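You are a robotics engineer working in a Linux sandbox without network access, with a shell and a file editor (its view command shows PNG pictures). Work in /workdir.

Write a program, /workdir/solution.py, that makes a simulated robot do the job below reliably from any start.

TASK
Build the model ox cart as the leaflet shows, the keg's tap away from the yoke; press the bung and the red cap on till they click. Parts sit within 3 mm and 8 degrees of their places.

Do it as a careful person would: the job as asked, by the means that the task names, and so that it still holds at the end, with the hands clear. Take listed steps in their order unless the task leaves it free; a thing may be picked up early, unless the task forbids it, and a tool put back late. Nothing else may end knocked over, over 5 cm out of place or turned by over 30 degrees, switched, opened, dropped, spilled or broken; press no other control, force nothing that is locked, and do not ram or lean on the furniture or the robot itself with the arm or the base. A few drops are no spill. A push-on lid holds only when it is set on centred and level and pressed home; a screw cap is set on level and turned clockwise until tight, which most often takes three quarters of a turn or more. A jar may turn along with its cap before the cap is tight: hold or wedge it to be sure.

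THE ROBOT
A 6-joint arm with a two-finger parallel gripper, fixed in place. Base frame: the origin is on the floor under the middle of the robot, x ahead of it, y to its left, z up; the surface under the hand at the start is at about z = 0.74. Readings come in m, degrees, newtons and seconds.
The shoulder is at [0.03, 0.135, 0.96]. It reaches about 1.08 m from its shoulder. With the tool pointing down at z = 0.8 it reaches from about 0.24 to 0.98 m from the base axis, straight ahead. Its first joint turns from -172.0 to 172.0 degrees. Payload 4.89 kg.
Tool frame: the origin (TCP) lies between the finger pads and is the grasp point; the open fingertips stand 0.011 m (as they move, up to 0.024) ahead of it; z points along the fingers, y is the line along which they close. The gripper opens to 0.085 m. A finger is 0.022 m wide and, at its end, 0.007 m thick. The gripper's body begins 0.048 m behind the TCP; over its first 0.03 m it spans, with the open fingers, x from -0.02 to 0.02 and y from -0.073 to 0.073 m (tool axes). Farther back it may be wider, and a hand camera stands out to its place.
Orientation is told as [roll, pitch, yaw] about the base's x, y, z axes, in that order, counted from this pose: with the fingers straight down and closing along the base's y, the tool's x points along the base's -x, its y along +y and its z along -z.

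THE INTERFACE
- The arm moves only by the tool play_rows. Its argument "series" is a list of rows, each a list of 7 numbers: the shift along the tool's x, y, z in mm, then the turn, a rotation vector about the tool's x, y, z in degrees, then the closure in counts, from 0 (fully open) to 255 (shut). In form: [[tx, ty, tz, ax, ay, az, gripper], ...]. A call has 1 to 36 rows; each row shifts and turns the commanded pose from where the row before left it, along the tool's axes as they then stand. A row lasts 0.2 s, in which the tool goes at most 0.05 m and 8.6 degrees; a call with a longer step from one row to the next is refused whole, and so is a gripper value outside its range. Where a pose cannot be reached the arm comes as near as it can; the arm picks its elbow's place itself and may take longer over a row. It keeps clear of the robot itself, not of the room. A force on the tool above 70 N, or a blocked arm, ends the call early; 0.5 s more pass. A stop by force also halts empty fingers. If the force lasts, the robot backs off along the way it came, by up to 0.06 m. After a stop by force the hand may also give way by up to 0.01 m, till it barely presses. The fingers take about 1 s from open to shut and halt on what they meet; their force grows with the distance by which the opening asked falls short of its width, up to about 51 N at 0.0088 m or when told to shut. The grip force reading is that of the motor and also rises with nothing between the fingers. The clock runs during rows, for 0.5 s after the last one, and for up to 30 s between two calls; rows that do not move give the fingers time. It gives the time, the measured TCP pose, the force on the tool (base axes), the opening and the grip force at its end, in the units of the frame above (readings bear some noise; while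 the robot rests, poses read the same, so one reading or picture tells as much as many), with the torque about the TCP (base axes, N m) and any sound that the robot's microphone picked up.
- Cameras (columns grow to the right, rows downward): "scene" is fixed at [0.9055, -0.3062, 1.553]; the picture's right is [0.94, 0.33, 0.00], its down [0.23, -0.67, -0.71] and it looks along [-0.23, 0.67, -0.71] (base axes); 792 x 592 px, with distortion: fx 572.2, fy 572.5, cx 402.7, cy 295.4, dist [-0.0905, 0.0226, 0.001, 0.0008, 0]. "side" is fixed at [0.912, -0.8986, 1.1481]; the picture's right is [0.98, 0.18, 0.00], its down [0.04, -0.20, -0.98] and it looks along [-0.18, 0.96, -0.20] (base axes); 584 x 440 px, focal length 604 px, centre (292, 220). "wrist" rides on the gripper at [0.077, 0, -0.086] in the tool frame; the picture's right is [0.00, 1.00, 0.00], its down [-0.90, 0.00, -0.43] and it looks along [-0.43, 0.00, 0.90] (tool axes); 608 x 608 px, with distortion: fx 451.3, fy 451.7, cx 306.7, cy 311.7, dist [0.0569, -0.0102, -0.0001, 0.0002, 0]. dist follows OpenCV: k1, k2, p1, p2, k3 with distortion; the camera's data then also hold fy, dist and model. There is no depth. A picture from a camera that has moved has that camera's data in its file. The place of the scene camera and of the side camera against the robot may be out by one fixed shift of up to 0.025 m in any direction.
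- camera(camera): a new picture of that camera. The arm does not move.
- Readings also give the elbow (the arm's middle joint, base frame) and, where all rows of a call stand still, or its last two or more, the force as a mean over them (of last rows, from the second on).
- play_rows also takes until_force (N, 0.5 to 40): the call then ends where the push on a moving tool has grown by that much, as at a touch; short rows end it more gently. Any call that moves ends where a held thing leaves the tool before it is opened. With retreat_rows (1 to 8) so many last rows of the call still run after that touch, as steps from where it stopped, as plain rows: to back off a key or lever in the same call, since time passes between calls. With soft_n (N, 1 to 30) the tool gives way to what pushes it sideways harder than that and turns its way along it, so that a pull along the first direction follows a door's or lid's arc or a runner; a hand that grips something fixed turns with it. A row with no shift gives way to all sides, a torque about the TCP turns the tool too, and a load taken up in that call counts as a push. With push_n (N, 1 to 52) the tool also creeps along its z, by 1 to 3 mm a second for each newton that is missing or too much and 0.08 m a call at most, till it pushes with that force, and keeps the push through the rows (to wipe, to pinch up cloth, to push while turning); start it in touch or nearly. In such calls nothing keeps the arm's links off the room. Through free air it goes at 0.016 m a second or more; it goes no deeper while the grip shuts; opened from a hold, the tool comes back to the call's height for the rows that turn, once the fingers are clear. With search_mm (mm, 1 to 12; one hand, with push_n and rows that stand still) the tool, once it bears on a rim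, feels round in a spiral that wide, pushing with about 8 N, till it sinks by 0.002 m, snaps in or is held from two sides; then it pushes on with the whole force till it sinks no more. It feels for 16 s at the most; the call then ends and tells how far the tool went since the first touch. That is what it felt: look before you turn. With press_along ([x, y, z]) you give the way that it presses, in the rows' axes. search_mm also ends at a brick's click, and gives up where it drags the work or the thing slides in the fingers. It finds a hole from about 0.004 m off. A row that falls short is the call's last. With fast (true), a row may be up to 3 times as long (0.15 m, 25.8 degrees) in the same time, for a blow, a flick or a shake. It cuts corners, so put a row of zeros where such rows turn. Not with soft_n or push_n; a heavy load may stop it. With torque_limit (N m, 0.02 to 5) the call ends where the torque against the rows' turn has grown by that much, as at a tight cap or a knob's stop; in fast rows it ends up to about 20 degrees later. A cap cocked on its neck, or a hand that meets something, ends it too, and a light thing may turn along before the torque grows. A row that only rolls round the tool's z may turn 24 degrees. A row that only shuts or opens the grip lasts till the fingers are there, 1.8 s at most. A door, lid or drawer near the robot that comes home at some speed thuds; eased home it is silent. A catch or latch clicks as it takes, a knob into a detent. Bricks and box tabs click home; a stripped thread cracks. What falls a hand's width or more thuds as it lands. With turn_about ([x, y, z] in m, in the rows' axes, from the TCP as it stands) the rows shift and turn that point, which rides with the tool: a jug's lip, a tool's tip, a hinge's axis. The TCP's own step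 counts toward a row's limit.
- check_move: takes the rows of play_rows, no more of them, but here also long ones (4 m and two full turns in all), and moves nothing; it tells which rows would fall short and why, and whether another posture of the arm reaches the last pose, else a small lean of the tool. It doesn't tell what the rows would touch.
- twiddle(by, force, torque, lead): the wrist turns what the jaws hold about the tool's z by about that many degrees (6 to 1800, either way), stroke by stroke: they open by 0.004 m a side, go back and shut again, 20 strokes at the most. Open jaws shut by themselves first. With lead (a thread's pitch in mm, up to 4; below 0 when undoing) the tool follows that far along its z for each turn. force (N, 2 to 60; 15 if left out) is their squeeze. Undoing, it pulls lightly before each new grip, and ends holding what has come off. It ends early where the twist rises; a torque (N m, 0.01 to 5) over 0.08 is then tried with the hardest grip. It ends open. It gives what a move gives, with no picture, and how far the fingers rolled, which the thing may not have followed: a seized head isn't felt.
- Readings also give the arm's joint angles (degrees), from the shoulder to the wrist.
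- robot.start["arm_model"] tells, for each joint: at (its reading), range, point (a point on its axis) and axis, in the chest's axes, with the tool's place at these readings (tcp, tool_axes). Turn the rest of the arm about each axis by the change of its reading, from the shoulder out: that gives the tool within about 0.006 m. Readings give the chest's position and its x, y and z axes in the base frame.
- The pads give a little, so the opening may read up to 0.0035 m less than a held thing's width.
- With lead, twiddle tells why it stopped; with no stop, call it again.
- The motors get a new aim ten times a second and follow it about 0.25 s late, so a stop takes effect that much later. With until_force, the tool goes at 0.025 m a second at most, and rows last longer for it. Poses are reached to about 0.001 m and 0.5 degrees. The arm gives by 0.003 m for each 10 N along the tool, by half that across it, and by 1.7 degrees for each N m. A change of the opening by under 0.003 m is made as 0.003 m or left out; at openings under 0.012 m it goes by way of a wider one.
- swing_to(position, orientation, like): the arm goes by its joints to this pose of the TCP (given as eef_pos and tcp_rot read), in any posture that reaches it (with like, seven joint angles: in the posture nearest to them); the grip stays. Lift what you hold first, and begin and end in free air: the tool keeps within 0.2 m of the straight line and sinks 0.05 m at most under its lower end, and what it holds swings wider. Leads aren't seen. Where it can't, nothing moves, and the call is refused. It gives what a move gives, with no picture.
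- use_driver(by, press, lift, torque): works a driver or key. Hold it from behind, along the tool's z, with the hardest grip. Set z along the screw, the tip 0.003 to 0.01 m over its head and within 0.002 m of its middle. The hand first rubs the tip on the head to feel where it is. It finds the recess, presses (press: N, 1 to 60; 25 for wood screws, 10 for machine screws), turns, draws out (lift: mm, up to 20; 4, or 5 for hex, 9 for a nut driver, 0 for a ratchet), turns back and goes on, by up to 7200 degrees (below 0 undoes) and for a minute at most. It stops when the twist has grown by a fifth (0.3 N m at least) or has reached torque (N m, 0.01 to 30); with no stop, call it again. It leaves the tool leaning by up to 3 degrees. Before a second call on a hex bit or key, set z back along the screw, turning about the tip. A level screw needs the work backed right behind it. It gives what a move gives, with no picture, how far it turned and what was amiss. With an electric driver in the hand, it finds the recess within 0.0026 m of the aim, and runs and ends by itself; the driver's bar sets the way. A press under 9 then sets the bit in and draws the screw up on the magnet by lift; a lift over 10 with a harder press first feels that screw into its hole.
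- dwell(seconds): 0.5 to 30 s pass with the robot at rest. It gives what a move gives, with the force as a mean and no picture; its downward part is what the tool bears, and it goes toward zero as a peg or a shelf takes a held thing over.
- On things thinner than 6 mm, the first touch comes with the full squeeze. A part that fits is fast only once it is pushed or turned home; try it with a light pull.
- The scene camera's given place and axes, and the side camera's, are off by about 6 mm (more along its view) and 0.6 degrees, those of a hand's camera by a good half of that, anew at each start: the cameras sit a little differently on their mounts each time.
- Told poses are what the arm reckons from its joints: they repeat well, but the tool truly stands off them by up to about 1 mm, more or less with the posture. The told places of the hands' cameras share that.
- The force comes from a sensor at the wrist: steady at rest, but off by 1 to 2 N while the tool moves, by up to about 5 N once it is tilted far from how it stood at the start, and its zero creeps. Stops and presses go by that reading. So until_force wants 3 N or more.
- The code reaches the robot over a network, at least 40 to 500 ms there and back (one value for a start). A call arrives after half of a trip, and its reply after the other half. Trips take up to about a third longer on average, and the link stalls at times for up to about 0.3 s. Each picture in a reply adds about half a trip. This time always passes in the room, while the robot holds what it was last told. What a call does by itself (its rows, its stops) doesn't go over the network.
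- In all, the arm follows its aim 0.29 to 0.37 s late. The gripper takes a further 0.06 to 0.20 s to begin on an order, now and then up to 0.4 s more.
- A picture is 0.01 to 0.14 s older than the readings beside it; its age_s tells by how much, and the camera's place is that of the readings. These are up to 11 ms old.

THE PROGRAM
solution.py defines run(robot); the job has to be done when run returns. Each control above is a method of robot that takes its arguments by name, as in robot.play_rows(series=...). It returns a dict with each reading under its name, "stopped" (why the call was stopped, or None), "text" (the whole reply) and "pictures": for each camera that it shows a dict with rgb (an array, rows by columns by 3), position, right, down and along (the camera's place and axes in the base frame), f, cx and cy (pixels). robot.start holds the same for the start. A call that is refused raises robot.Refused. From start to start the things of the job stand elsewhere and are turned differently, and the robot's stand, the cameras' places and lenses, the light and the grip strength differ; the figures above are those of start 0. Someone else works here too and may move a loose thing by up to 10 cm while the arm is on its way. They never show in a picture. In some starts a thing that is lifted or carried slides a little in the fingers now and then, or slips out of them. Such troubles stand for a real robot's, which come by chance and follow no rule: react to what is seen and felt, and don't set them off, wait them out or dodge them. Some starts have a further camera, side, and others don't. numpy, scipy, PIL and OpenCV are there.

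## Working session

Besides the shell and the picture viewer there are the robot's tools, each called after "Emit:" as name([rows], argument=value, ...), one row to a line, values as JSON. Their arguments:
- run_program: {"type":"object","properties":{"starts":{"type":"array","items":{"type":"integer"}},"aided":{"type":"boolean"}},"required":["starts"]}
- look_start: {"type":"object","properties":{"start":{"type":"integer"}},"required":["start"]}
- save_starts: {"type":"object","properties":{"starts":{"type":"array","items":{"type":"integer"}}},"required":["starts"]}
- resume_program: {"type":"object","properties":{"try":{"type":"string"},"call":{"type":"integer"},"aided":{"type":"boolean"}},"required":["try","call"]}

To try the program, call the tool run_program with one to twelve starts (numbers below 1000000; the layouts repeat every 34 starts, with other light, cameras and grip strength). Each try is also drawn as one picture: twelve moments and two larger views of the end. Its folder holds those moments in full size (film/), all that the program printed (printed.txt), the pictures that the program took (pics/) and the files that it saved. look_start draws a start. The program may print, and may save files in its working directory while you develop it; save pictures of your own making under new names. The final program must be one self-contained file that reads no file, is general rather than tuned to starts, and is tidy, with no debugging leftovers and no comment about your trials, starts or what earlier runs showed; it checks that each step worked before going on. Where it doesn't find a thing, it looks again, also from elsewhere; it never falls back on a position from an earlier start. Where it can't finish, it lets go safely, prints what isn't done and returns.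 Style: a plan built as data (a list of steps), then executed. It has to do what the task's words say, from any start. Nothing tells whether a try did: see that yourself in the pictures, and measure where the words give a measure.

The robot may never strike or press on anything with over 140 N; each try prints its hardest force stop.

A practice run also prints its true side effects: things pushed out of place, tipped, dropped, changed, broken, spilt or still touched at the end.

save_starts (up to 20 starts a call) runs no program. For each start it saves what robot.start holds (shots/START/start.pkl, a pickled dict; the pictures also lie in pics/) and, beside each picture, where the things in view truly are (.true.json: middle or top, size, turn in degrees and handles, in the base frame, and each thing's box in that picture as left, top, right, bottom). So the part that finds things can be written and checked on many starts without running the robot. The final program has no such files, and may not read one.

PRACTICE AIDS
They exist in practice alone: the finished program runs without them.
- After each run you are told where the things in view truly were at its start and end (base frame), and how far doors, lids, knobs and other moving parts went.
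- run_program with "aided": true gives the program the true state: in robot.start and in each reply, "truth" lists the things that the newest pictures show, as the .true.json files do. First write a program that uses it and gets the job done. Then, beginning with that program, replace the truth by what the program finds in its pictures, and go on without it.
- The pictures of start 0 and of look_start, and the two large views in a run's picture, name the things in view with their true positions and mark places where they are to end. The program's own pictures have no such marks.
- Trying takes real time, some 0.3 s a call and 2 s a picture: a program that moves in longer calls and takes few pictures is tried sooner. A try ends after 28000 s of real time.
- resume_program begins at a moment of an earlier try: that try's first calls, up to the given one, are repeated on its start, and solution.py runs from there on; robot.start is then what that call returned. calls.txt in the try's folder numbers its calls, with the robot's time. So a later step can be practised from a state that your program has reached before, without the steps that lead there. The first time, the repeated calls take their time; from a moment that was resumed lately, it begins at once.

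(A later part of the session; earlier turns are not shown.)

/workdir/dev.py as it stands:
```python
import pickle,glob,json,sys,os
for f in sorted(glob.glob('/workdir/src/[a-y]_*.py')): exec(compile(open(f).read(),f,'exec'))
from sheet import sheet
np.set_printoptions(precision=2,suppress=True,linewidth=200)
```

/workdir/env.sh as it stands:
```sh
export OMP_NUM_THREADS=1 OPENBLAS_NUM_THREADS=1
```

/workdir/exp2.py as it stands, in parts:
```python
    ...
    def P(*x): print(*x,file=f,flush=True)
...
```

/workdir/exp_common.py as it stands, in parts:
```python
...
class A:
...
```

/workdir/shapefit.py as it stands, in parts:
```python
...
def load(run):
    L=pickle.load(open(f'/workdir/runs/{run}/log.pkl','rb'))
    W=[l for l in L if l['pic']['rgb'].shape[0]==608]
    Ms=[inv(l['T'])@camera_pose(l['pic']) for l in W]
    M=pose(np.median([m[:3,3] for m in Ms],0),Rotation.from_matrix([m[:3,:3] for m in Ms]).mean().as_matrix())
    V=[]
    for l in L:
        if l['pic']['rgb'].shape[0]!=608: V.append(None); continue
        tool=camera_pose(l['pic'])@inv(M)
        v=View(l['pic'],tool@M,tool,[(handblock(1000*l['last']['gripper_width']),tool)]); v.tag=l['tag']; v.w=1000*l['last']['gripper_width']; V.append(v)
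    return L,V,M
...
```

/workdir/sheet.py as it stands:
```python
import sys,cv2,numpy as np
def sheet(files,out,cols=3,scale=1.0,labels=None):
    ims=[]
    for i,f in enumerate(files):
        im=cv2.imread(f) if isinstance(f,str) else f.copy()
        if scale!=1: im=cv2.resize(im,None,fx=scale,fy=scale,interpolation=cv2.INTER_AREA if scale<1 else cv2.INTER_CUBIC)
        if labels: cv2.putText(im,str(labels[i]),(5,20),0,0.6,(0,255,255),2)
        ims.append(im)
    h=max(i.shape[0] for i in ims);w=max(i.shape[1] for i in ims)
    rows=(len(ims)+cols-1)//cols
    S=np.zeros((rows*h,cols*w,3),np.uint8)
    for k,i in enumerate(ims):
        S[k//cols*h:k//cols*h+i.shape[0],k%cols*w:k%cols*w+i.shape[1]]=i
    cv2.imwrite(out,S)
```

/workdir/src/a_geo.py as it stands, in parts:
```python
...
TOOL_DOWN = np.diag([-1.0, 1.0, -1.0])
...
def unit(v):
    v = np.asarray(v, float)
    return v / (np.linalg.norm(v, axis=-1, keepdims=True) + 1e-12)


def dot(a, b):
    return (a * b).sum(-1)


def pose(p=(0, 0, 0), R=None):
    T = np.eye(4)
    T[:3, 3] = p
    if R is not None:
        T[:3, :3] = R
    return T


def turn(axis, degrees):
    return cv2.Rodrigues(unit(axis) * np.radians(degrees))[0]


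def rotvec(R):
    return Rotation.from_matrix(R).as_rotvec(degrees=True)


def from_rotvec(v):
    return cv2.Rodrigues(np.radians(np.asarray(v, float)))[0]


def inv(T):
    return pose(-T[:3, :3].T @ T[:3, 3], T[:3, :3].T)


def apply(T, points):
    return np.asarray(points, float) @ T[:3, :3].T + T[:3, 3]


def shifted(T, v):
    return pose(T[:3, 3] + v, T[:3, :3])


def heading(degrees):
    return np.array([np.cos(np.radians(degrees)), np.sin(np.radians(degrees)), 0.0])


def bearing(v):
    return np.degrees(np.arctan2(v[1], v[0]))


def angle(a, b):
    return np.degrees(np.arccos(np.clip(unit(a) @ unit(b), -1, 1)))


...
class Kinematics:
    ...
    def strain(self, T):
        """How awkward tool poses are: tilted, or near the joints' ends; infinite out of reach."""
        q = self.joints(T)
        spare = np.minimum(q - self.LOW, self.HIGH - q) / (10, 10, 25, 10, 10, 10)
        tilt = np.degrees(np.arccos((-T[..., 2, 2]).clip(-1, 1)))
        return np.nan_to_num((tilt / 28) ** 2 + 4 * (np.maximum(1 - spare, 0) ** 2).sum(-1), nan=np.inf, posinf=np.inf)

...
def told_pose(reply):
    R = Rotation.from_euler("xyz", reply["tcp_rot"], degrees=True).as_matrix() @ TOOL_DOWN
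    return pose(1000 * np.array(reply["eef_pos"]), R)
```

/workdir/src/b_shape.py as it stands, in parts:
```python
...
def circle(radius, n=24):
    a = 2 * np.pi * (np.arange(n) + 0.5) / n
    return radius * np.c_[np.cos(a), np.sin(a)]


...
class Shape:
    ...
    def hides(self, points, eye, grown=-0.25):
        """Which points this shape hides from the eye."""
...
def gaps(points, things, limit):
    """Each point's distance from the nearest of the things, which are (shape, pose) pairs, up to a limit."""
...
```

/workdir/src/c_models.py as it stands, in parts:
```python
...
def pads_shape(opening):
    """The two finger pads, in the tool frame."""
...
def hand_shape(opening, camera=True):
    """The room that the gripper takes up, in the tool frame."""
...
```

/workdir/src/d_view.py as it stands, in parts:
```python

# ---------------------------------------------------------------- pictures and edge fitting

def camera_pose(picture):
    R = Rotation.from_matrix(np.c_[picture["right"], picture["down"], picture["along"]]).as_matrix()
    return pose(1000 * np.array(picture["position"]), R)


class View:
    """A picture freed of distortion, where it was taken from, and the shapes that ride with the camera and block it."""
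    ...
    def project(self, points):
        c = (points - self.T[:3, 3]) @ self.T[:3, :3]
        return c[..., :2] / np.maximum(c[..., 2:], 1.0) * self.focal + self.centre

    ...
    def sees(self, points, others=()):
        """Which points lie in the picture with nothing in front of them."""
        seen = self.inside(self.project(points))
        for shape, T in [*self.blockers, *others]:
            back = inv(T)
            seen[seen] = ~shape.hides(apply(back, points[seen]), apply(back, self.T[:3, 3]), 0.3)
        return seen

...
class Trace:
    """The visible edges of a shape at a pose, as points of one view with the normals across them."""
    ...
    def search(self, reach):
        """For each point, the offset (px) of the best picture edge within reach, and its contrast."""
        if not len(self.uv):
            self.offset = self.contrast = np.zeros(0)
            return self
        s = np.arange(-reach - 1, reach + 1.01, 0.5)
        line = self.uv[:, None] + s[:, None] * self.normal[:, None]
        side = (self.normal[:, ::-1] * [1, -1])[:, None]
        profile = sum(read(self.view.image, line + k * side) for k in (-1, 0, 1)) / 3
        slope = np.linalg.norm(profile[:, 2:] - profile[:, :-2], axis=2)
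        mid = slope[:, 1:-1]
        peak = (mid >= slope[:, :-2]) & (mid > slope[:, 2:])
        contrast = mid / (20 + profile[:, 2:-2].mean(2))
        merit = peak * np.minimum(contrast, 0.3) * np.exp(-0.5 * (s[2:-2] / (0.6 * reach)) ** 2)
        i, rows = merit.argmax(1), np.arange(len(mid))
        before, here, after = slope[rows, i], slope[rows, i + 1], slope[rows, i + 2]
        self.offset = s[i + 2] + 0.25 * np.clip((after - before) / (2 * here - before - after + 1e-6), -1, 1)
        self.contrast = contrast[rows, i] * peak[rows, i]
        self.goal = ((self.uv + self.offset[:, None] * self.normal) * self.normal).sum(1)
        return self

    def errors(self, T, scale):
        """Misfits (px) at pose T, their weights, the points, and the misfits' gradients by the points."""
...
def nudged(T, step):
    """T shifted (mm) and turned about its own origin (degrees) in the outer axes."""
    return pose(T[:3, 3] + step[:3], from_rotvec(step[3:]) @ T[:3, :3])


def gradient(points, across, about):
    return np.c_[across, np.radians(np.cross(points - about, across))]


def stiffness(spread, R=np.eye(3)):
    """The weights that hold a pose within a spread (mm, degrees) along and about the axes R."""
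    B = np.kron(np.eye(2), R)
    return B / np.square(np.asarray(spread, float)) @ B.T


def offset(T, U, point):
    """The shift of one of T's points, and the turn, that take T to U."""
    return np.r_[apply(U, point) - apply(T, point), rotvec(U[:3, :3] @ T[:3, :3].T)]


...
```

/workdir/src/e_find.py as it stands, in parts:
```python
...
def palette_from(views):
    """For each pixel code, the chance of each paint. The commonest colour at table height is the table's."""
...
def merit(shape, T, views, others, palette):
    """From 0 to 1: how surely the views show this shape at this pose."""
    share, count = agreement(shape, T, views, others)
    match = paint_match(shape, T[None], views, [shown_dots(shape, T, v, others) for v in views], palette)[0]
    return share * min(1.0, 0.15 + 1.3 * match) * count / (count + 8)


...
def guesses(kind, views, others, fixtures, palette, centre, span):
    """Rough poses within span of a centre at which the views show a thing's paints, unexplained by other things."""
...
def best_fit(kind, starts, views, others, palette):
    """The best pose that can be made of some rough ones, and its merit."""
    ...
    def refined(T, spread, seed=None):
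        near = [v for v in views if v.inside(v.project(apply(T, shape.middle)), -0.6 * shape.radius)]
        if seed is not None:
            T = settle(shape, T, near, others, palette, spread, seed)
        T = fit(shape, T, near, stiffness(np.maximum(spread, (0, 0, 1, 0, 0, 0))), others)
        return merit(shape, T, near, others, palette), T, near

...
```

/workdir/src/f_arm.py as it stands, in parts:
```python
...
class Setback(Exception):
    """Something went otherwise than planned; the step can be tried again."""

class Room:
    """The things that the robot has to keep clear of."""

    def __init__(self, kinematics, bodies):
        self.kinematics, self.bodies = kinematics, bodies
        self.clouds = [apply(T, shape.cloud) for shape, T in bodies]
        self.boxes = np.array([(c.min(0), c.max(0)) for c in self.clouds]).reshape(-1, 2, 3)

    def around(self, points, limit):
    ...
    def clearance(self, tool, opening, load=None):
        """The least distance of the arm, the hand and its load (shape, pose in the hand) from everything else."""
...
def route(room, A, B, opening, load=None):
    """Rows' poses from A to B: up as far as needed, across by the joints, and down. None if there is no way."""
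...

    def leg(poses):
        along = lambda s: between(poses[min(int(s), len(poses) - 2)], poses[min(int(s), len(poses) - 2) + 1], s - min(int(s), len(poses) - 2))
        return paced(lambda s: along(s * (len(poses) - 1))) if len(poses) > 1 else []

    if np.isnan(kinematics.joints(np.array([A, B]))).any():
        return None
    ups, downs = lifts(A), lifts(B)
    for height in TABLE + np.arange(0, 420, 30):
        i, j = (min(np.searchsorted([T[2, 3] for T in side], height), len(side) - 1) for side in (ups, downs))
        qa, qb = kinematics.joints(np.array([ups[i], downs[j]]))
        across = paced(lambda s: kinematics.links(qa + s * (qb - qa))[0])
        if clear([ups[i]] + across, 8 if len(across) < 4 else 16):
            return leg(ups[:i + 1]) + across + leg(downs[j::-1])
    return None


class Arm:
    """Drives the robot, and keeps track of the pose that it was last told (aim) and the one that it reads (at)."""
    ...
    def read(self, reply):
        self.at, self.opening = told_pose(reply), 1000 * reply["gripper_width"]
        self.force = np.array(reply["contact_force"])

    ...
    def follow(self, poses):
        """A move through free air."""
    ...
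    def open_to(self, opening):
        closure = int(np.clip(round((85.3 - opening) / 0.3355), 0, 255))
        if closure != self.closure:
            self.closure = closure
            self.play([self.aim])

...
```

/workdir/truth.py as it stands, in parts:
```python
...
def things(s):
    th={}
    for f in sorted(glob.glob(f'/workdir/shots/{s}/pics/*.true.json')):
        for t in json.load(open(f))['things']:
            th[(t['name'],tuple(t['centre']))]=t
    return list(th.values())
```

```bash
cd /workdir && cat fit_joint.py | head -20; python - <<'E'
from sheet import sheet
sheet([f'shots/{s}/pics/000_scene.png' for s in (2,5,9,12,16,19)],'v/a.png',3,0.8,[2,5,9,12,16,19])
E
ls shots/2/pics; cat runs/008_start0/log.txt | cut -c1-250 | head -60
```

```text
from shapefit import *
import fit_frame,fit_pad
def meanview(L,V,idx):
    pic=dict(L[idx[0]]['pic']); pic['rgb']=np.mean([L[i]['pic']['rgb'] for i in idx],0).astype('u1')
    v=View(pic,MOUNT0.copy(),np.eye(4)); v.w=np.mean([V[i].w for i in idx]); return v
if __name__=='__main__':
    PF,mounts=pickle.load(open('v/frame.pkl','rb'))
    L1,V1,M1=load('005_start1'); L2,V2,M2=load('006_start19')
    H1=meanview(L1,V1,list(range(32))); H2=meanview(L2,V2,list(range(30)))
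    PP=dict(fit_pad.PP); SP=fit_pad.pad(PP).done()
    mounts={}
    for r,H in ((1,H1),(2,H2)):
        d,sc=fit_pad.coarse(H,SP,H.w); print(d,sc,H.w); mounts[r]=shifted(MOUNT0,d); H.T=mounts[r].copy()
    sp=(.02,.3,.02,.3,.02,.02)
    GH=[dict(T=T,views=[H],run=r,hand=1,spread=sp) for r,H in ((1,H1),(2,H2)) for T in fit_pad.pads(85.1)]
    PP=shapefit(fit_pad.pad,PP,['L','rc','rz','t','t0'],GH,reaches=(4,3,3,2,2,2),mounts=mounts)
    for r in (1,2): print(mounts[r][:3,3]-MOUNT0[:3,3],rotvec(mounts[r][:3,:3]@MOUNT0[:3,:3].T))
    for g in GH: print(g['T'][:3,3],rotvec(g['T'][:3,:3].T@g['T0'][:3,:3]))
    # joint: one combined shape, pad part far away from the frame
    OFF=np.array([0,0,5000.])
000_scene.json
000_scene.png
000_scene.true.json
000_side.json
000_side.png
000_side.true.json
000_wrist.json
000_wrist.png
000_wrist.true.json
0 2 4 stopped in row 8: the force on the tool changed by as much as was asked; the commanded pose now lies on the row's line, as far along as the tool got [600.2 170.  764.4] [-0.8, -0.6, 0.7] [-0.1, -0.2, 1.2] w 13.2 sharp 739.9070439097101
t: 7.7
eef_pos: [0.6002, 0.17, 0.7644]
tcp_rot: [0.1, 0.2, 20.1]
contact_force: [-0.1, -0.2, 1.2]
wrist_torque: [0.03, -0.06, 0.0]
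gripper_width: 0.0132
grip_force: 0.0
joint angles: [3.8, 31.2, 0.0, 112.7, 143.6, 90.0, -16.3]
elbow: [0.279, 0.021, 1.3241]
joints allow a turn about the tool's z of: [190.0, -150.0]
chest position: [0.0, 0.0, 0.9602]
chest axes: [[1.0, 0.0, 0.0], [0.0, 1.0, 0.0], [0.0, 0.0, 1.0]]
stopped in row 8: the force on the tool changed by as much as was asked; the commanded pose now lies on the row's line, as far along as the tool got ['stopped', 'text', 't', 'eef_pos', 'tcp_rot', 'contact_force', 'wrist_torque', 'gripper_width', 'gri
 still [ 0.1 -0.1  0. ] [-0.3, -0.6, 1.1]
 up10 [0.2 0.1 9.8] [0.1, -0.8, -0.3]
0 4 8 stopped in row 5: the force on the tool changed by as much as was asked; the commanded pose now lies on the row's line, as far along as the tool got [600.1 170.  764.5] [0.0, -0.5, 0.3] [0.4, -1.3, 0.4] w 13.2 sharp 740.0070439097101
 still [ 0.  -0.1  0. ] [0.2, -1.2, -0.3]
 up10 [-0.6  0.   9.5] [0.2, -0.5, -0.2]
0 1 4 stopped in row 13: the force on the tool changed by as much as was asked; the commanded pose now lies on the row's line, as far along as the tool got [599.5 170.3 764.4] [0.1, -1.0, 0.7] [-0.8, -1.1, 0.9] w 13.2 sharp 739.9070439097101
 still [0.  0.  0.1] [-0.9, -0.6, 0.9]
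 up10 [-0.1 -0.1 10.3] [-0.3, -0.9, 0.0]
45 2 4 stopped in row 8: the force on the tool changed by as much as was asked; the commanded pose now lies on the row's line, as far along as the tool got [600.5 169.6 765.2] [-2.4, -1.4, 1.3] [-1.9, -1.1, 2.0] w 13.2 sharp 740.1026900641998
 still [0. 0. 0.] [-1.8, -1.3, 1.6]
 up10 [0.  0.1 9.4] [-2.0, -0.6, 0.6]
20 2 4 stopped in row 7: the force on the tool changed by as much as was asked; the commanded pose now lies on the row's line, as far along as the tool got [600.  170.3 766.7] [-1.1, -0.5, 2.0] [-1.0, -0.5, 1.8] w 13.2 sharp 739.9219283241391
 still [0. 0. 0.] [-1.0, -0.5, 1.2]
 up10 [-0.1 -0.2  9.7] [-1.6, 0.0, 0.4]
t: 57.7
eef_pos: [0.6002, 0.1698, 0.7642]
tcp_rot: [0.0, 0.0, 20.1]
contact_force: [-5.7, -1.6, 20.0]
mean force: [-5.16, -1.44, 18.01]
wrist_torque: [0.16, 0.08, 0.0]
gripper_width: 0.0132
grip_force: 0.3
joint angles: [3.8, 31.3, 0.0, 112.8, 144.1, 90.0, -16.3]
elbow: [0.28, 0.0222, 1.3231]
joints allow a turn about the tool's z of: [190.0, -150.0]
chest position: [-0.0004, -0.0001, 0.9602]
chest axes: [[1.0, 0.0, 0.0005], [0.0, 1.0, 0.0001], [-0.0005, -0.0001, 1.0]]
 still [0. 0. 0.] [-5.7, -1.5, 20.3]
 up20 [ 0.3  0.1 13.2] [-0.5, -0.6, -0.2]
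```

View /workdir/v/a.png

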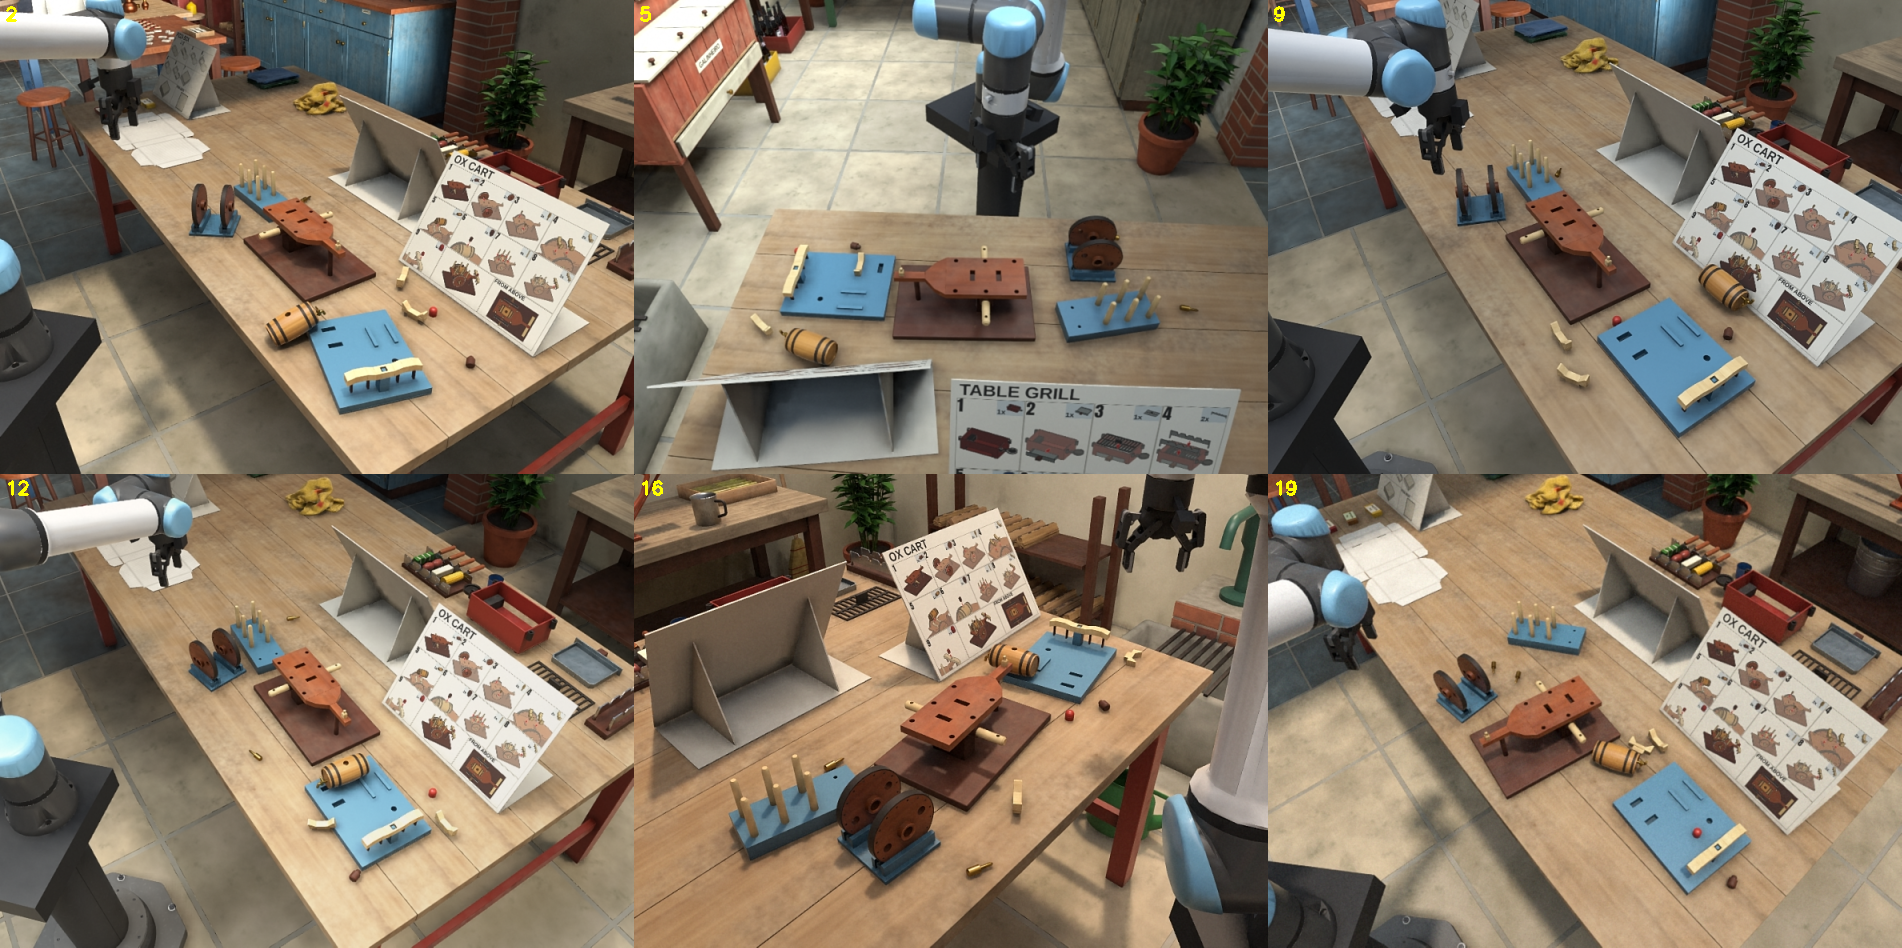

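```bash
cd /workdir && cat > src/h_scene.py <<'E'


# ---------------------------------------------------------------- keeping track of the table

KIT = {"keg": 1, "saddle": 2, "pin": 2, "bung": 1, "cap": 1}
MIDDLE, SPAN = np.array([520.0, 520.0, TABLE]), 750

# Sweeps over the table: the hand's distance from the robot, its bearing, and its yaw against that bearing.
SWEEPS = [
    [(520, b, 0) for b in (85, 60, 35, 10)] + [(790, b, 0) for b in range(0, 85, 14)],
    [(800, b, 90) for b in range(65, -20, -16)] + [(560, b, 70) for b in (-15, 10, 35, 60)]
    + [(560, b, -90) for b in (100, 75, 50, 25)] + [(800, b, -90) for b in range(25, 100, 16)],
]


class Thing:
    """Something on the table, and the host that it sits in or on, if any."""

    def __init__(self, kind, T, host=None):
        self.kind, self.shape, self.T, self.host = kind, SHAPES[kind], T, host

    @property
    def middle(self):
        return apply(self.T, self.shape.middle)


def pads_view(pictures, mount, opening):
    """The mean of some pictures, in which only the fingers stay sharp, with the camera placed to fit their pads."""
    view = View(dict(pictures[0], rgb=np.mean([p["rgb"] for p in pictures], 0)), mount)
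    pads, here = pads_shape(opening), np.eye(4)
    trace = Trace(pads, here, view)
    grey = cv2.GaussianBlur(np.log(view.image.mean(2) + 15), (0, 0), 1.5)
    slope = np.dstack([cv2.Sobel(grey, cv2.CV_32F, 1, 0), cv2.Sobel(grey, cv2.CV_32F, 0, 1)])
    slope /= np.linalg.norm(slope, axis=2, keepdims=True) + 0.3
    shifts = np.mgrid[-12:13, -10:11, -16:17].reshape(3, -1).T @ mount[:3, :3].T
    scores = np.abs(dot(read(slope, view.project(trace.local[::3] - shifts[:, None])), trace.normal[::3])).mean(1)
    view.T = shifted(mount, shifts[scores.argmax()])
    view.T = inv(fit(pads, here, [view], stiffness((3, 3, 3, 0.5, 0.5, 0.5)), (), (4, 3, 2, 2), pivot=view.T[:3, 3])) @ view.T
    view.tool = here
    return view


def adjusted(mount, sights):
    """Refines the camera's mount together with the poses of sights, each a (shape, pose, views, others, spread)."""
    first, poses = [mount] + [s[1] for s in sights], [mount] + [s[1] for s in sights]
    stiff = 1 / np.square(np.concatenate([(4, 4, 4, 0.7, 0.7, 0.7)] + [s[4] for s in sights]))
    for reach in (6, 4, 3, 2, 2):
        H, g = np.diag(stiff), stiff * np.concatenate([offset(T, U, 0 * X) for T, U in zip(poses, first)])
        for number, (shape, _, views, others, _) in enumerate(sights, 1):
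            for view in views:
                view.T = view.tool @ poses[0]
                trace = Trace(shape, poses[number], view, others).search(reach)
                miss, weight, points, across = trace.errors(poses[number], max(1.5, 1.2 * reach))
                J = np.zeros((len(miss), len(stiff)))
                J[:, :6] = -gradient(points, across, view.T[:3, 3]) @ np.kron(np.eye(2), view.tool[:3, :3])
                J[:, 6 * number:6 * number + 6] = gradient(points, across, poses[number][:3, 3])
                weight = weight / (0.6 * reach) ** 2
                H, g = H + J.T @ (J * weight[:, None]), g + J.T @ (weight * miss)
        poses = [nudged(T, step) for T, step in zip(poses, np.linalg.solve(H, g).reshape(-1, 6))]
    return poses


class Scene:
    """What is known of the things, and the looking that keeps it up to date."""

    def __init__(self, robot):
        self.robot, self.arm = robot, Arm(robot)
        self.told = self.mount = inv(self.arm.at) @ camera_pose(robot.start["pictures"]["wrist"])
        self.things, self.overview, self.palette = [], [], None
        self.held = self.in_hand = None

    def all(self, *kinds):
        return [t for t in self.things if t.kind in kinds]

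    def bodies(self, *without):
        return [(t.shape, t.T) for t in self.things if t not in without and t is not self.held]

    def room(self, *without):
        return Room(self.arm.kinematics, self.bodies(*without))

    def move(self, thing, T):
        for rider in self.things:
            if rider.host is thing:
                self.move(rider, T @ inv(thing.T) @ rider.T)
        thing.T = T

    def travel(self, T):
        load = self.held and (self.held.shape, self.in_hand)
        poses = route(self.room(), self.arm.aim, T, self.arm.opening, load)
        if poses is None:
            raise Setback("there is no free way for the arm")
        self.arm.follow(poses)

    def picture(self):
        return self.robot.camera(camera="wrist")["pictures"]["wrist"]

    def view(self, picture):
        tool = camera_pose(picture) @ inv(self.told)
        return View(picture, tool @ self.mount, tool, [(hand_shape(round(self.arm.opening), False), tool)])

    def look(self):
        return self.view(self.picture())

    def tour(self, stops):
        """Pictures from those of some tool poses that the arm can get to."""
        self.arm.open_to(85)
        pictures = []
        for T in stops:
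            try:
                self.travel(T)
            except Blocked:
                continue
            pictures.append(self.picture())
        return pictures

    def sweep(self, number):
        return self.tour([pose(reach * heading(at) + (TABLE + 320) * Z, turn(Z, at + yaw) @ TOOL_DOWN)
                          for reach, at, yaw in SWEEPS[number % len(SWEEPS)]])

    def vantages(self, thing, count, distance, slants=(0, 20)):
        """Tool poses from which the camera has a good look at a thing, from different sides."""
        room, others, target, options = self.room(), self.bodies(thing), thing.middle, []
        for yaw, slant, more in itertools.product(range(0, 360, 30), slants, (0, 70, 150)):
            R = turn(Z, yaw) @ TOOL_DOWN @ turn(Y, -slant)
            along = R @ self.mount[:3, :3] @ unit((0, -0.1, 1))
            T = pose(target - (distance + more) * along - R @ self.mount[:3, 3], R)
            options.append((0.6 * self.arm.kinematics.strain(T) + more / 50 + rotvec(R @ self.arm.aim[:3, :3].T)[2] ** 2 / 4e4, T, along))
        points = apply(thing.T, thing.shape.dots[::12])

        @functools.cache
        def flaw(number):
            T = options[number][1]
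            if room.clearance(T, 85) < 19:
                return np.inf
            hidden = np.zeros(len(points), bool)
            for shape, U in others:
                hidden |= shape.hides(apply(inv(U), points), apply(inv(U) @ T, self.mount[:3, 3]))
            return 10 * hidden.mean()

        chosen = []
        for _ in range(count):
            costs = [cost + sum(max(0, 50 - angle(along, options[c][2])) / 7 for c in chosen) for cost, _, along in options]
            best = (np.inf, None)
            for number in np.argsort(costs):
                if costs[number] < best[0] and number not in chosen:
                    best = min(best, (costs[number] + flaw(number), number), key=lambda b: b[0])
            if best[1] is not None:
                chosen.append(best[1])
        return [options[number][1] for number in chosen]

    def views_of(self, thing, count, distance, slants=(0, 20)):
        return [self.view(p) for p in self.tour(self.vantages(thing, count, distance, slants))]

    def spot(self, kind, views, centre=MIDDLE, span=SPAN, thing=None):
        """The merit and the pose of a thing in the views: of a known one, or else of one more of its kind."""
        riders = [t for t in self.things if thing and thing in (t, t.host, t.host and t.host.host)]
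        others = self.bodies(*riders)
        fixtures = [(t.shape, t.T) for t in self.all("frame", *RACKS) if kind in PINCHES]
        starts = guesses(kind, views, others, fixtures, self.palette, centre, span)
        return best_fit(kind, ([thing.T] if thing else []) + starts, views, others, self.palette)

    def leaflet_at(self, hem, views):
        """A leaflet's pose, given the near hem of its stand: the printed side faces the robot or away from it."""
        points = apply(hem, [(x, y, 1.66 * y) for x in range(-200, 201, 8) for y in range(10, 60, 6)])
        ink = [self.palette[v.code[tuple(v.project(points[v.sees(points)]).astype(int).T[::-1])], PAINTS.index("dark")]
               for v in views]
        return hem if np.concatenate(ink + [[0]]).mean() > 0.07 else hem @ pose(190 * Y, turn(Z, 180))

    def add_fixtures(self, views):
        for kind in ("frame", *RACKS):
            if not self.all(kind):
                value, T = self.spot(kind if kind == "frame" else "full " + kind, views)
                if value > 0.5:
                    rack = Thing(kind, T)
                    self.things += [rack] + [Thing(RACKS[kind], T @ U, rack) for _, U in SEATS.get(RACKS.get(kind), [])]
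        for _ in range(2 - len(self.all("leaflet"))):
            value, T = self.spot("hem", views)
            if value > 0.35:
                self.things.append(Thing("leaflet", self.leaflet_at(T, views)))

    def add_parts(self, views):
        for kind, count in KIT.items():
            for _ in range(count - len(self.all(kind))):
                value, T = self.spot(kind, views)
                if value > 0.4:
                    self.things.append(Thing(kind, T))

    def calibrate(self, pads, views):
        fixtures = self.all("frame", *RACKS)
        sights = [(t.shape, t.T, views, self.bodies(t), (5, 5, 1, 0.05, 0.05, 3)) for t in fixtures]
        sights.append((pads_shape(round(self.arm.opening, 1)), np.eye(4), [pads], (), (0.15, 0.4, 0.15, 0.3, 0.1, 0.5)))
        self.mount, *poses = adjusted(self.mount, sights)
        for thing, T in zip(fixtures, poses):
            self.move(thing, T)
        for view in views:
            view.T = view.tool @ self.mount

    def survey(self):
        """Finds how the camera sits, the cart's frame, the racks, the leaflets and the loose parts."""
        pictures = self.sweep(0)
        pads = pads_view(pictures, self.told, round(self.arm.opening, 1))
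        self.mount, self.overview = pads.T, []
        for number in range(1, len(SWEEPS) + 1):
            self.overview += [self.view(p) for p in pictures]
            self.palette = palette_from(self.overview)
            self.add_fixtures(self.overview)
            if len(self.all("frame", *RACKS)) > len(RACKS) or number == len(SWEEPS):
                break
            pictures = self.sweep(number)
        if not self.all("frame"):
            raise Setback("the cart's frame is not to be seen")
        self.overview += self.views_of(self.all("frame")[0], 4, 340, [0])
        self.calibrate(pads, self.overview)
        self.add_parts(self.overview)

    def inspect(self, thing):
        """Looks at a thing from close by, and tells whether it is where it was thought to be, or near it."""
        for _ in range(2):
            views = self.views_of(thing, 3 if thing.kind == "keg" else 2, 170 + 1.1 * thing.shape.radius)
            value, T = self.spot(thing.kind, views, thing.middle, 125, thing)
            if value < 0.5:
                return False
            moved = np.linalg.norm(apply(T, thing.shape.middle) - thing.middle)
            self.move(thing, T)
            if moved < 35:
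                break
        return True

    def locate(self, thing):
        """Looks for a thing where it was last, then round about, then all over the table."""
        if self.inspect(thing):
            return
        for number in range(-1, len(SWEEPS)):
            if number < 0:
                value, T = self.spot(thing.kind, self.views_of(thing, 3, 400, (0, 25)), thing.middle, 300, thing)
            else:
                value, T = self.spot(thing.kind, [self.view(p) for p in self.sweep(number)], thing=thing)
            if value > 0.35:
                self.move(thing, T)
                if self.inspect(thing):
                    return
        self.things.remove(thing)
        raise Setback(f"a {thing.kind} is not to be seen")

    def refit(self, thing, view, spread, others, reaches=(8, 5, 3, 2)):
        """Corrects a thing's pose from one view, and tells whether the view shows it there."""
        T = fit(thing.shape, thing.T, [view], stiffness(spread), others, reaches)
        seen = merit(thing.shape, T, [view], others, self.palette) > 0.45
        if seen:
            self.move(thing, T)
        return seen

    def free_places(self, part, count):
        """Bare bits of table among the things, handy for the arm, on which a part can be laid down."""
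        grid = np.c_[np.mgrid[0:1000:25, -100:1000:25].reshape(2, -1).T, np.full(40 * 44, TABLE)]
        known = ConvexHull(np.concatenate([apply(T, shape.corners)[:, :2] for shape, T in self.bodies()]))
        grid = grid[(grid[:, :2] @ known.equations[:, :2].T + known.equations[:, 2]).max(1) < -10]
        space = np.min([gaps(grid + up * Z, self.bodies(part), 200) for up in (1, 60, 120)], 0) - part.shape.radius
        costs = np.abs(np.linalg.norm(grid[:, :2], axis=1) - 640) / 8 - np.minimum(space, 80)
        costs[space < 12] = np.inf
        places = []
        while len(places) < count and costs.min() < np.inf:
            places.append(grid[costs.argmin()])
            costs[np.linalg.norm(grid - places[-1], axis=1) < 130] = np.inf
        return places
E
python - <<'E'
import re
s=open('/workdir/src/f_arm.py').read()
s=s.replace('''class Room:''','''class Blocked(Setback):
    """No way was found for the arm, so it has not moved."""


class Room:''')
s=s.replace('''    for height in TABLE + np.arange(0, 420, 30):''','''    lowest = 180 if np.linalg.norm((A - B)[:2, 3]) > 150 else 0
    for height in TABLE + np.arange(lowest, 420, 30):''')
open('/workdir/src/f_arm.py','w').write(s)
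s=open('/workdir/src/h_scene.py').read()
s=s.replace('raise Setback("there is no free way for the arm")','raise Blocked("there is no free way for the arm")')
open('/workdir/src/h_scene.py','w').write(s)
E
cat > fake.py <<'E'
from dev import *
import time
class Fake:
    """kinematic stand-in for the robot, for offline tests"""
    def __init__(s,n):
        s.start=pickle.load(open(f'/workdir/shots/{n}/start.pkl','rb')); s.T=told_pose(s.start); s.w=.0851; s.rows=0; s.calls=0
    def play_rows(s,series,**kw):
        for r in series:
            assert np.linalg.norm(r[:3])<=50 and np.linalg.norm(r[3:6])<=8.6,r
            s.T=s.T@pose(r[:3],from_rotvec(r[3:6])); s.w=(85.3-.3355*r[6])/1000; s.rows+=1
        s.calls+=1
        return dict(eef_pos=list(s.T[:3,3]/1000),tcp_rot=list(Rotation.from_matrix(s.T[:3,:3]@TOOL_DOWN).as_euler('xyz',degrees=True)),gripper_width=s.w,contact_force=[0,0,0],stopped=None,text='')
GT=pickle.load(open('/workdir/v/gt.pkl','rb')); MO=pickle.load(open('/workdir/v/mounts.pkl','rb'))
def sym(k,A,B):
    d=np.linalg.norm(apply(A,SHAPES[k].middle)-apply(B,SHAPES[k].middle)); i={'keg':0}.get(k,2)
    a=angle(A[:3,i],B[:3,i]); a=min(a,180-a) if k=='wheel' else a
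    if k in('frame','board','stake rack','wheel rack','saddle','yoke','keg'):
        b=angle(A[:3,1],B[:3,1]); a=max(a,min(b,180-b) if k in('wheel rack','saddle','yoke') else b)
    return d,a
E
cat > t11.py <<'E'
from fake import *
out={}
for n in [int(a) for a in sys.argv[1:]] or (0,2,3,5,7,9,12,13,16,21,23,29):
    run=f'007_start{n}'; L=pickle.load(open(f'runs/{run}/log.pkl','rb')); P=[l['pic'] for l in L]
    sc=Scene(Fake(n)); t0=time.time()
    sc.sweep=lambda k:P[:11]
    sc.views_of=lambda *a:[sc.view(p) for p in P[11:15]]
    sc.survey()
    msg=f'{n}: mount {sc.mount[:3,3]-MO[run][0][:3,3]} {rotvec(sc.mount[:3,:3]@MO[run][0][:3,:3].T)} n={len(sc.things)} '
    for t in sc.things:
        e=[sym(t.kind,t.T,U) for k,U in GT[run] if k==t.kind]
        if not e: msg+=f'{t.kind}@{t.T[:2,3].round()}{bearing(t.T[:3,1]):.0f} '
        elif min(e)[0]>2 or min(e)[1]>5: msg+=f'{t.kind} ERR{np.round(min(e))} '
    print(msg,round(time.time()-t0),flush=True)
    pickle.dump([(t.kind,t.T,sc.things.index(t.host) if t.host else None) for t in sc.things],open(f'v/scene{n}.pkl','wb'))
E
. ./env.sh; (python t11.py 0 2 3 5 7 9 > v/o1.txt 2>&1 &  python t11.py 12 13 16 21 23 29 > v/o2.txt 2>&1; wait); cat v/o1.txt v/o2.txt
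```

```text
Traceback (most recent call last):
  File "/workdir/t11.py", line 8, in <module>
    sc.survey()
    ~~~~~~~~~^^
  File "/workdir/src/h_scene.py", line 206, in survey
    self.add_fixtures(self.overview)
    ~~~~~~~~~~~~~~~~~^^^^^^^^^^^^^^^
  File "/workdir/src/h_scene.py", line 172, in add_fixtures
    value, T = self.spot(kind if kind == "frame" else "full " + kind, views)
               ~~~~~~~~~^^^^^^^^^^^^^^^^^^^^^^^^^^^^^^^^^^^^^^^^^^^^^^^^^^^^
  File "/workdir/src/h_scene.py", line 160, in spot
    return best_fit(kind, ([thing.T] if thing else []) + starts, views, others, self.palette)
  File "/workdir/src/e_find.py", line 188, in best_fit
    trials = [refined(T, level, seed) for T in starts for seed in ([None] if kind == "hem" else [None, 0][fixture:])]
                                                                                                ~~~~~~~~~^^^^^^^^^^
TypeError: slice indices must be integers or None or have an __index__ method
Traceback (most recent call last):
  File "/workdir/t11.py", line 8, in <module>
    sc.survey()
    ~~~~~~~~~^^
  File "/workdir/src/h_scene.py", line 206, in survey
    self.add_fixtures(self.overview)
    ~~~~~~~~~~~~~~~~~^^^^^^^^^^^^^^^
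  File "/workdir/src/h_scene.py", line 172, in add_fixtures
    value, T = self.spot(kind if kind == "frame" else "full " + kind, views)
               ~~~~~~~~~^^^^^^^^^^^^^^^^^^^^^^^^^^^^^^^^^^^^^^^^^^^^^^^^^^^^
  File "/workdir/src/h_scene.py", line 160, in spot
    return best_fit(kind, ([thing.T] if thing else []) + starts, views, others, self.palette)
  File "/workdir/src/e_find.py", line 188, in best_fit
    trials = [refined(T, level, seed) for T in starts for seed in ([None] if kind == "hem" else [None, 0][fixture:])]
                                                                                                ~~~~~~~~~^^^^^^^^^^
TypeError: slice indices must be integers or None or have an __index__ method
```

```bash
cd /workdir && python - <<'E'
s=open('/workdir/src/e_find.py').read()
s=s.replace('''    trials = [refined(T, level, seed) for T in starts for seed in ([None] if kind == "hem" else [None, 0][fixture:])]
''','''    seeds = [None] if kind == "hem" else [0] if fixture else [None, 0]
    trials = [refined(T, level, seed) for T in starts for seed in seeds]
''')
open('/workdir/src/e_find.py','w').write(s)
E
. ./env.sh; (python t11.py 0 2 3 5 7 9 > v/o1.txt 2>&1 &  python t11.py 12 13 16 21 23 29 > v/o2.txt 2>&1; wait); cat v/o1.txt v/o2.txt
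```

```text
Traceback (most recent call last):
  File "/workdir/t11.py", line 8, in <module>
    sc.survey()
    ~~~~~~~~~^^
  File "/workdir/src/h_scene.py", line 213, in survey
    self.calibrate(pads, self.overview)
    ~~~~~~~~~~~~~~^^^^^^^^^^^^^^^^^^^^^
  File "/workdir/src/h_scene.py", line 192, in calibrate
    self.mount, *poses = adjusted(self.mount, sights)
                         ~~~~~~~~^^^^^^^^^^^^^^^^^^^^
  File "/workdir/src/h_scene.py", line 53, in adjusted
    miss, weight, points, across = trace.errors(poses[number], max(1.5, 1.2 * reach))
                                   ~~~~~~~~~~~~^^^^^^^^^^^^^^^^^^^^^^^^^^^^^^^^^^^^^^
  File "/workdir/src/d_view.py", line 111, in errors
    miss = self.goal - (self.view.project(points) * self.normal).sum(1)
           ^^^^^^^^^
AttributeError: 'Trace' object has no attribute 'goal'. Did you mean: 'local'?
Traceback (most recent call last):
  File "/workdir/t11.py", line 8, in <module>
    sc.survey()
    ~~~~~~~~~^^
  File "/workdir/src/h_scene.py", line 213, in survey
    self.calibrate(pads, self.overview)
    ~~~~~~~~~~~~~~^^^^^^^^^^^^^^^^^^^^^
  File "/workdir/src/h_scene.py", line 192, in calibrate
    self.mount, *poses = adjusted(self.mount, sights)
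                         ~~~~~~~~^^^^^^^^^^^^^^^^^^^^
  File "/workdir/src/h_scene.py", line 53, in adjusted
    miss, weight, points, across = trace.errors(poses[number], max(1.5, 1.2 * reach))
                                   ~~~~~~~~~~~~^^^^^^^^^^^^^^^^^^^^^^^^^^^^^^^^^^^^^^
  File "/workdir/src/d_view.py", line 111, in errors
    miss = self.goal - (self.view.project(points) * self.normal).sum(1)
           ^^^^^^^^^
AttributeError: 'Trace' object has no attribute 'goal'. Did you mean: 'local'?
```

```bash
cd /workdir && sed -i 's/self.offset = self.contrast = np.zeros(0)/self.offset = self.contrast = self.goal = np.zeros(0)/' src/d_view.py
. ./env.sh; (python t11.py 0 2 3 5 7 9 > v/o1.txt 2>&1 &  python t11.py 12 13 16 21 23 29 > v/o2.txt 2>&1; wait); cat v/o1.txt v/o2.txt
```

```text
0: mount [0.23 0.18 0.63] [-0.05 -0.09 -0.05] n=22 leaflet@[900. 904.]-135 leaflet@[1188.  450.]-145  50
2: mount [ 0.07 -0.31  0.76] [ 0.04 -0.11 -0.05] n=22 leaflet@[758. 975.]-135 leaflet@[879. 418.]44 cap@[835. 357.]116  46
3: mount [0.45 0.06 0.33] [ 0.02 -0.02 -0.01] n=22 leaflet@[851. 517.]42 leaflet@[ 743. 1063.]-135 cap@[791. 339.]-27  47
5: mount [-0.27  0.27  0.22] [ 0.01 -0.04 -0.04] n=22 leaflet@[751. 911.]-135 leaflet@[880. 376.]53 cap@[790.  36.]99  45
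7: mount [0.57 0.36 1.03] [-0.03  0.05  0.  ] n=22 leaflet@[794. 869.]-135 leaflet@[909. 321.]44 cap@[744. 402.]-66  52
9: mount [-0.55  0.39  0.38] [-0.03  0.09 -0.03] n=22 leaflet@[713. 948.]-135 leaflet@[1212.  537.]-135  48
12: mount [0.76 0.2  1.15] [-0.01 -0.   -0.01] n=22 leaflet@[752. 912.]-135 leaflet@[888. 376.]44 cap@[882. 253.]15  48
13: mount [ 0.06 -0.56  0.85] [-0.05  0.04  0.02] n=22 leaflet@[687. 904.]-135 leaflet@[797. 377.]44 pin ERR[2. 9.] cap@[537. 155.]-77  49
16: mount [-0.08 -0.49  0.51] [ 0.01 -0.06  0.01] n=22 leaflet@[785. 876.]-135 leaflet@[937. 299.]46 cap@[629. 173.]1  48
21: mount [ 0.32 -0.69  0.94] [ 0.07  0.02 -0.03] n=21 leaflet@[846. 956.]-135 leaflet@[990. 427.]52 pin ERR[6. 8.]  45
23: mount [-0.5  -1.03  0.8 ] [-0.02 -0.03 -0.01] n=21 leaflet@[982. 354.]40 bung ERR[462.  42.] cap@[623. 257.]-77  48
29: mount [0.51 0.43 0.17] [-0.08 -0.11 -0.01] n=22 leaflet@[786. 876.]-135 leaflet@[918. 293.]43 cap@[798. 337.]87  50
```

```bash
cd /workdir && cat > t12.py <<'E'
from fake import *
from shapefit import draw,fitto
def setup(n):
    run=f'007_start{n}'; L=pickle.load(open(f'runs/{run}/log.pkl','rb')); P=[l['pic'] for l in L]
    sc=Scene(Fake(n)); sc.mount=MO[run][0]; V=[sc.view(p) for p in P[:15]]; sc.palette=palette_from(V[:11])
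    sc.things=[Thing(k,T) for k,T,h in pickle.load(open(f'v/scene{n}.pkl','rb'))]
    return sc,V
def overlay(sc,v,things=None):
    im=v.rgb[:,:,::-1].copy()
    for t in things or sc.things:
        tr=Trace(t.shape,t.T,v,sc.bodies(t),count=800)
        for u in tr.uv: cv2.circle(im,(int(u[0]*16),int(u[1]*16)),12,(0,255,0),-1,cv2.LINE_AA,4)
    return im
if __name__=='__main__':
  ims=[]
  for n,idx in ((0,(5,6,8)),(9,(5,6,8)),(23,(5,8,9))):
    sc,V=setup(n)
    ims+=[overlay(sc,V[i]) for i in idx]
  sheet(ims,'v/a.png',3,0.9)
E
. ./env.sh; python t12.py
```

```text
(no output)
```

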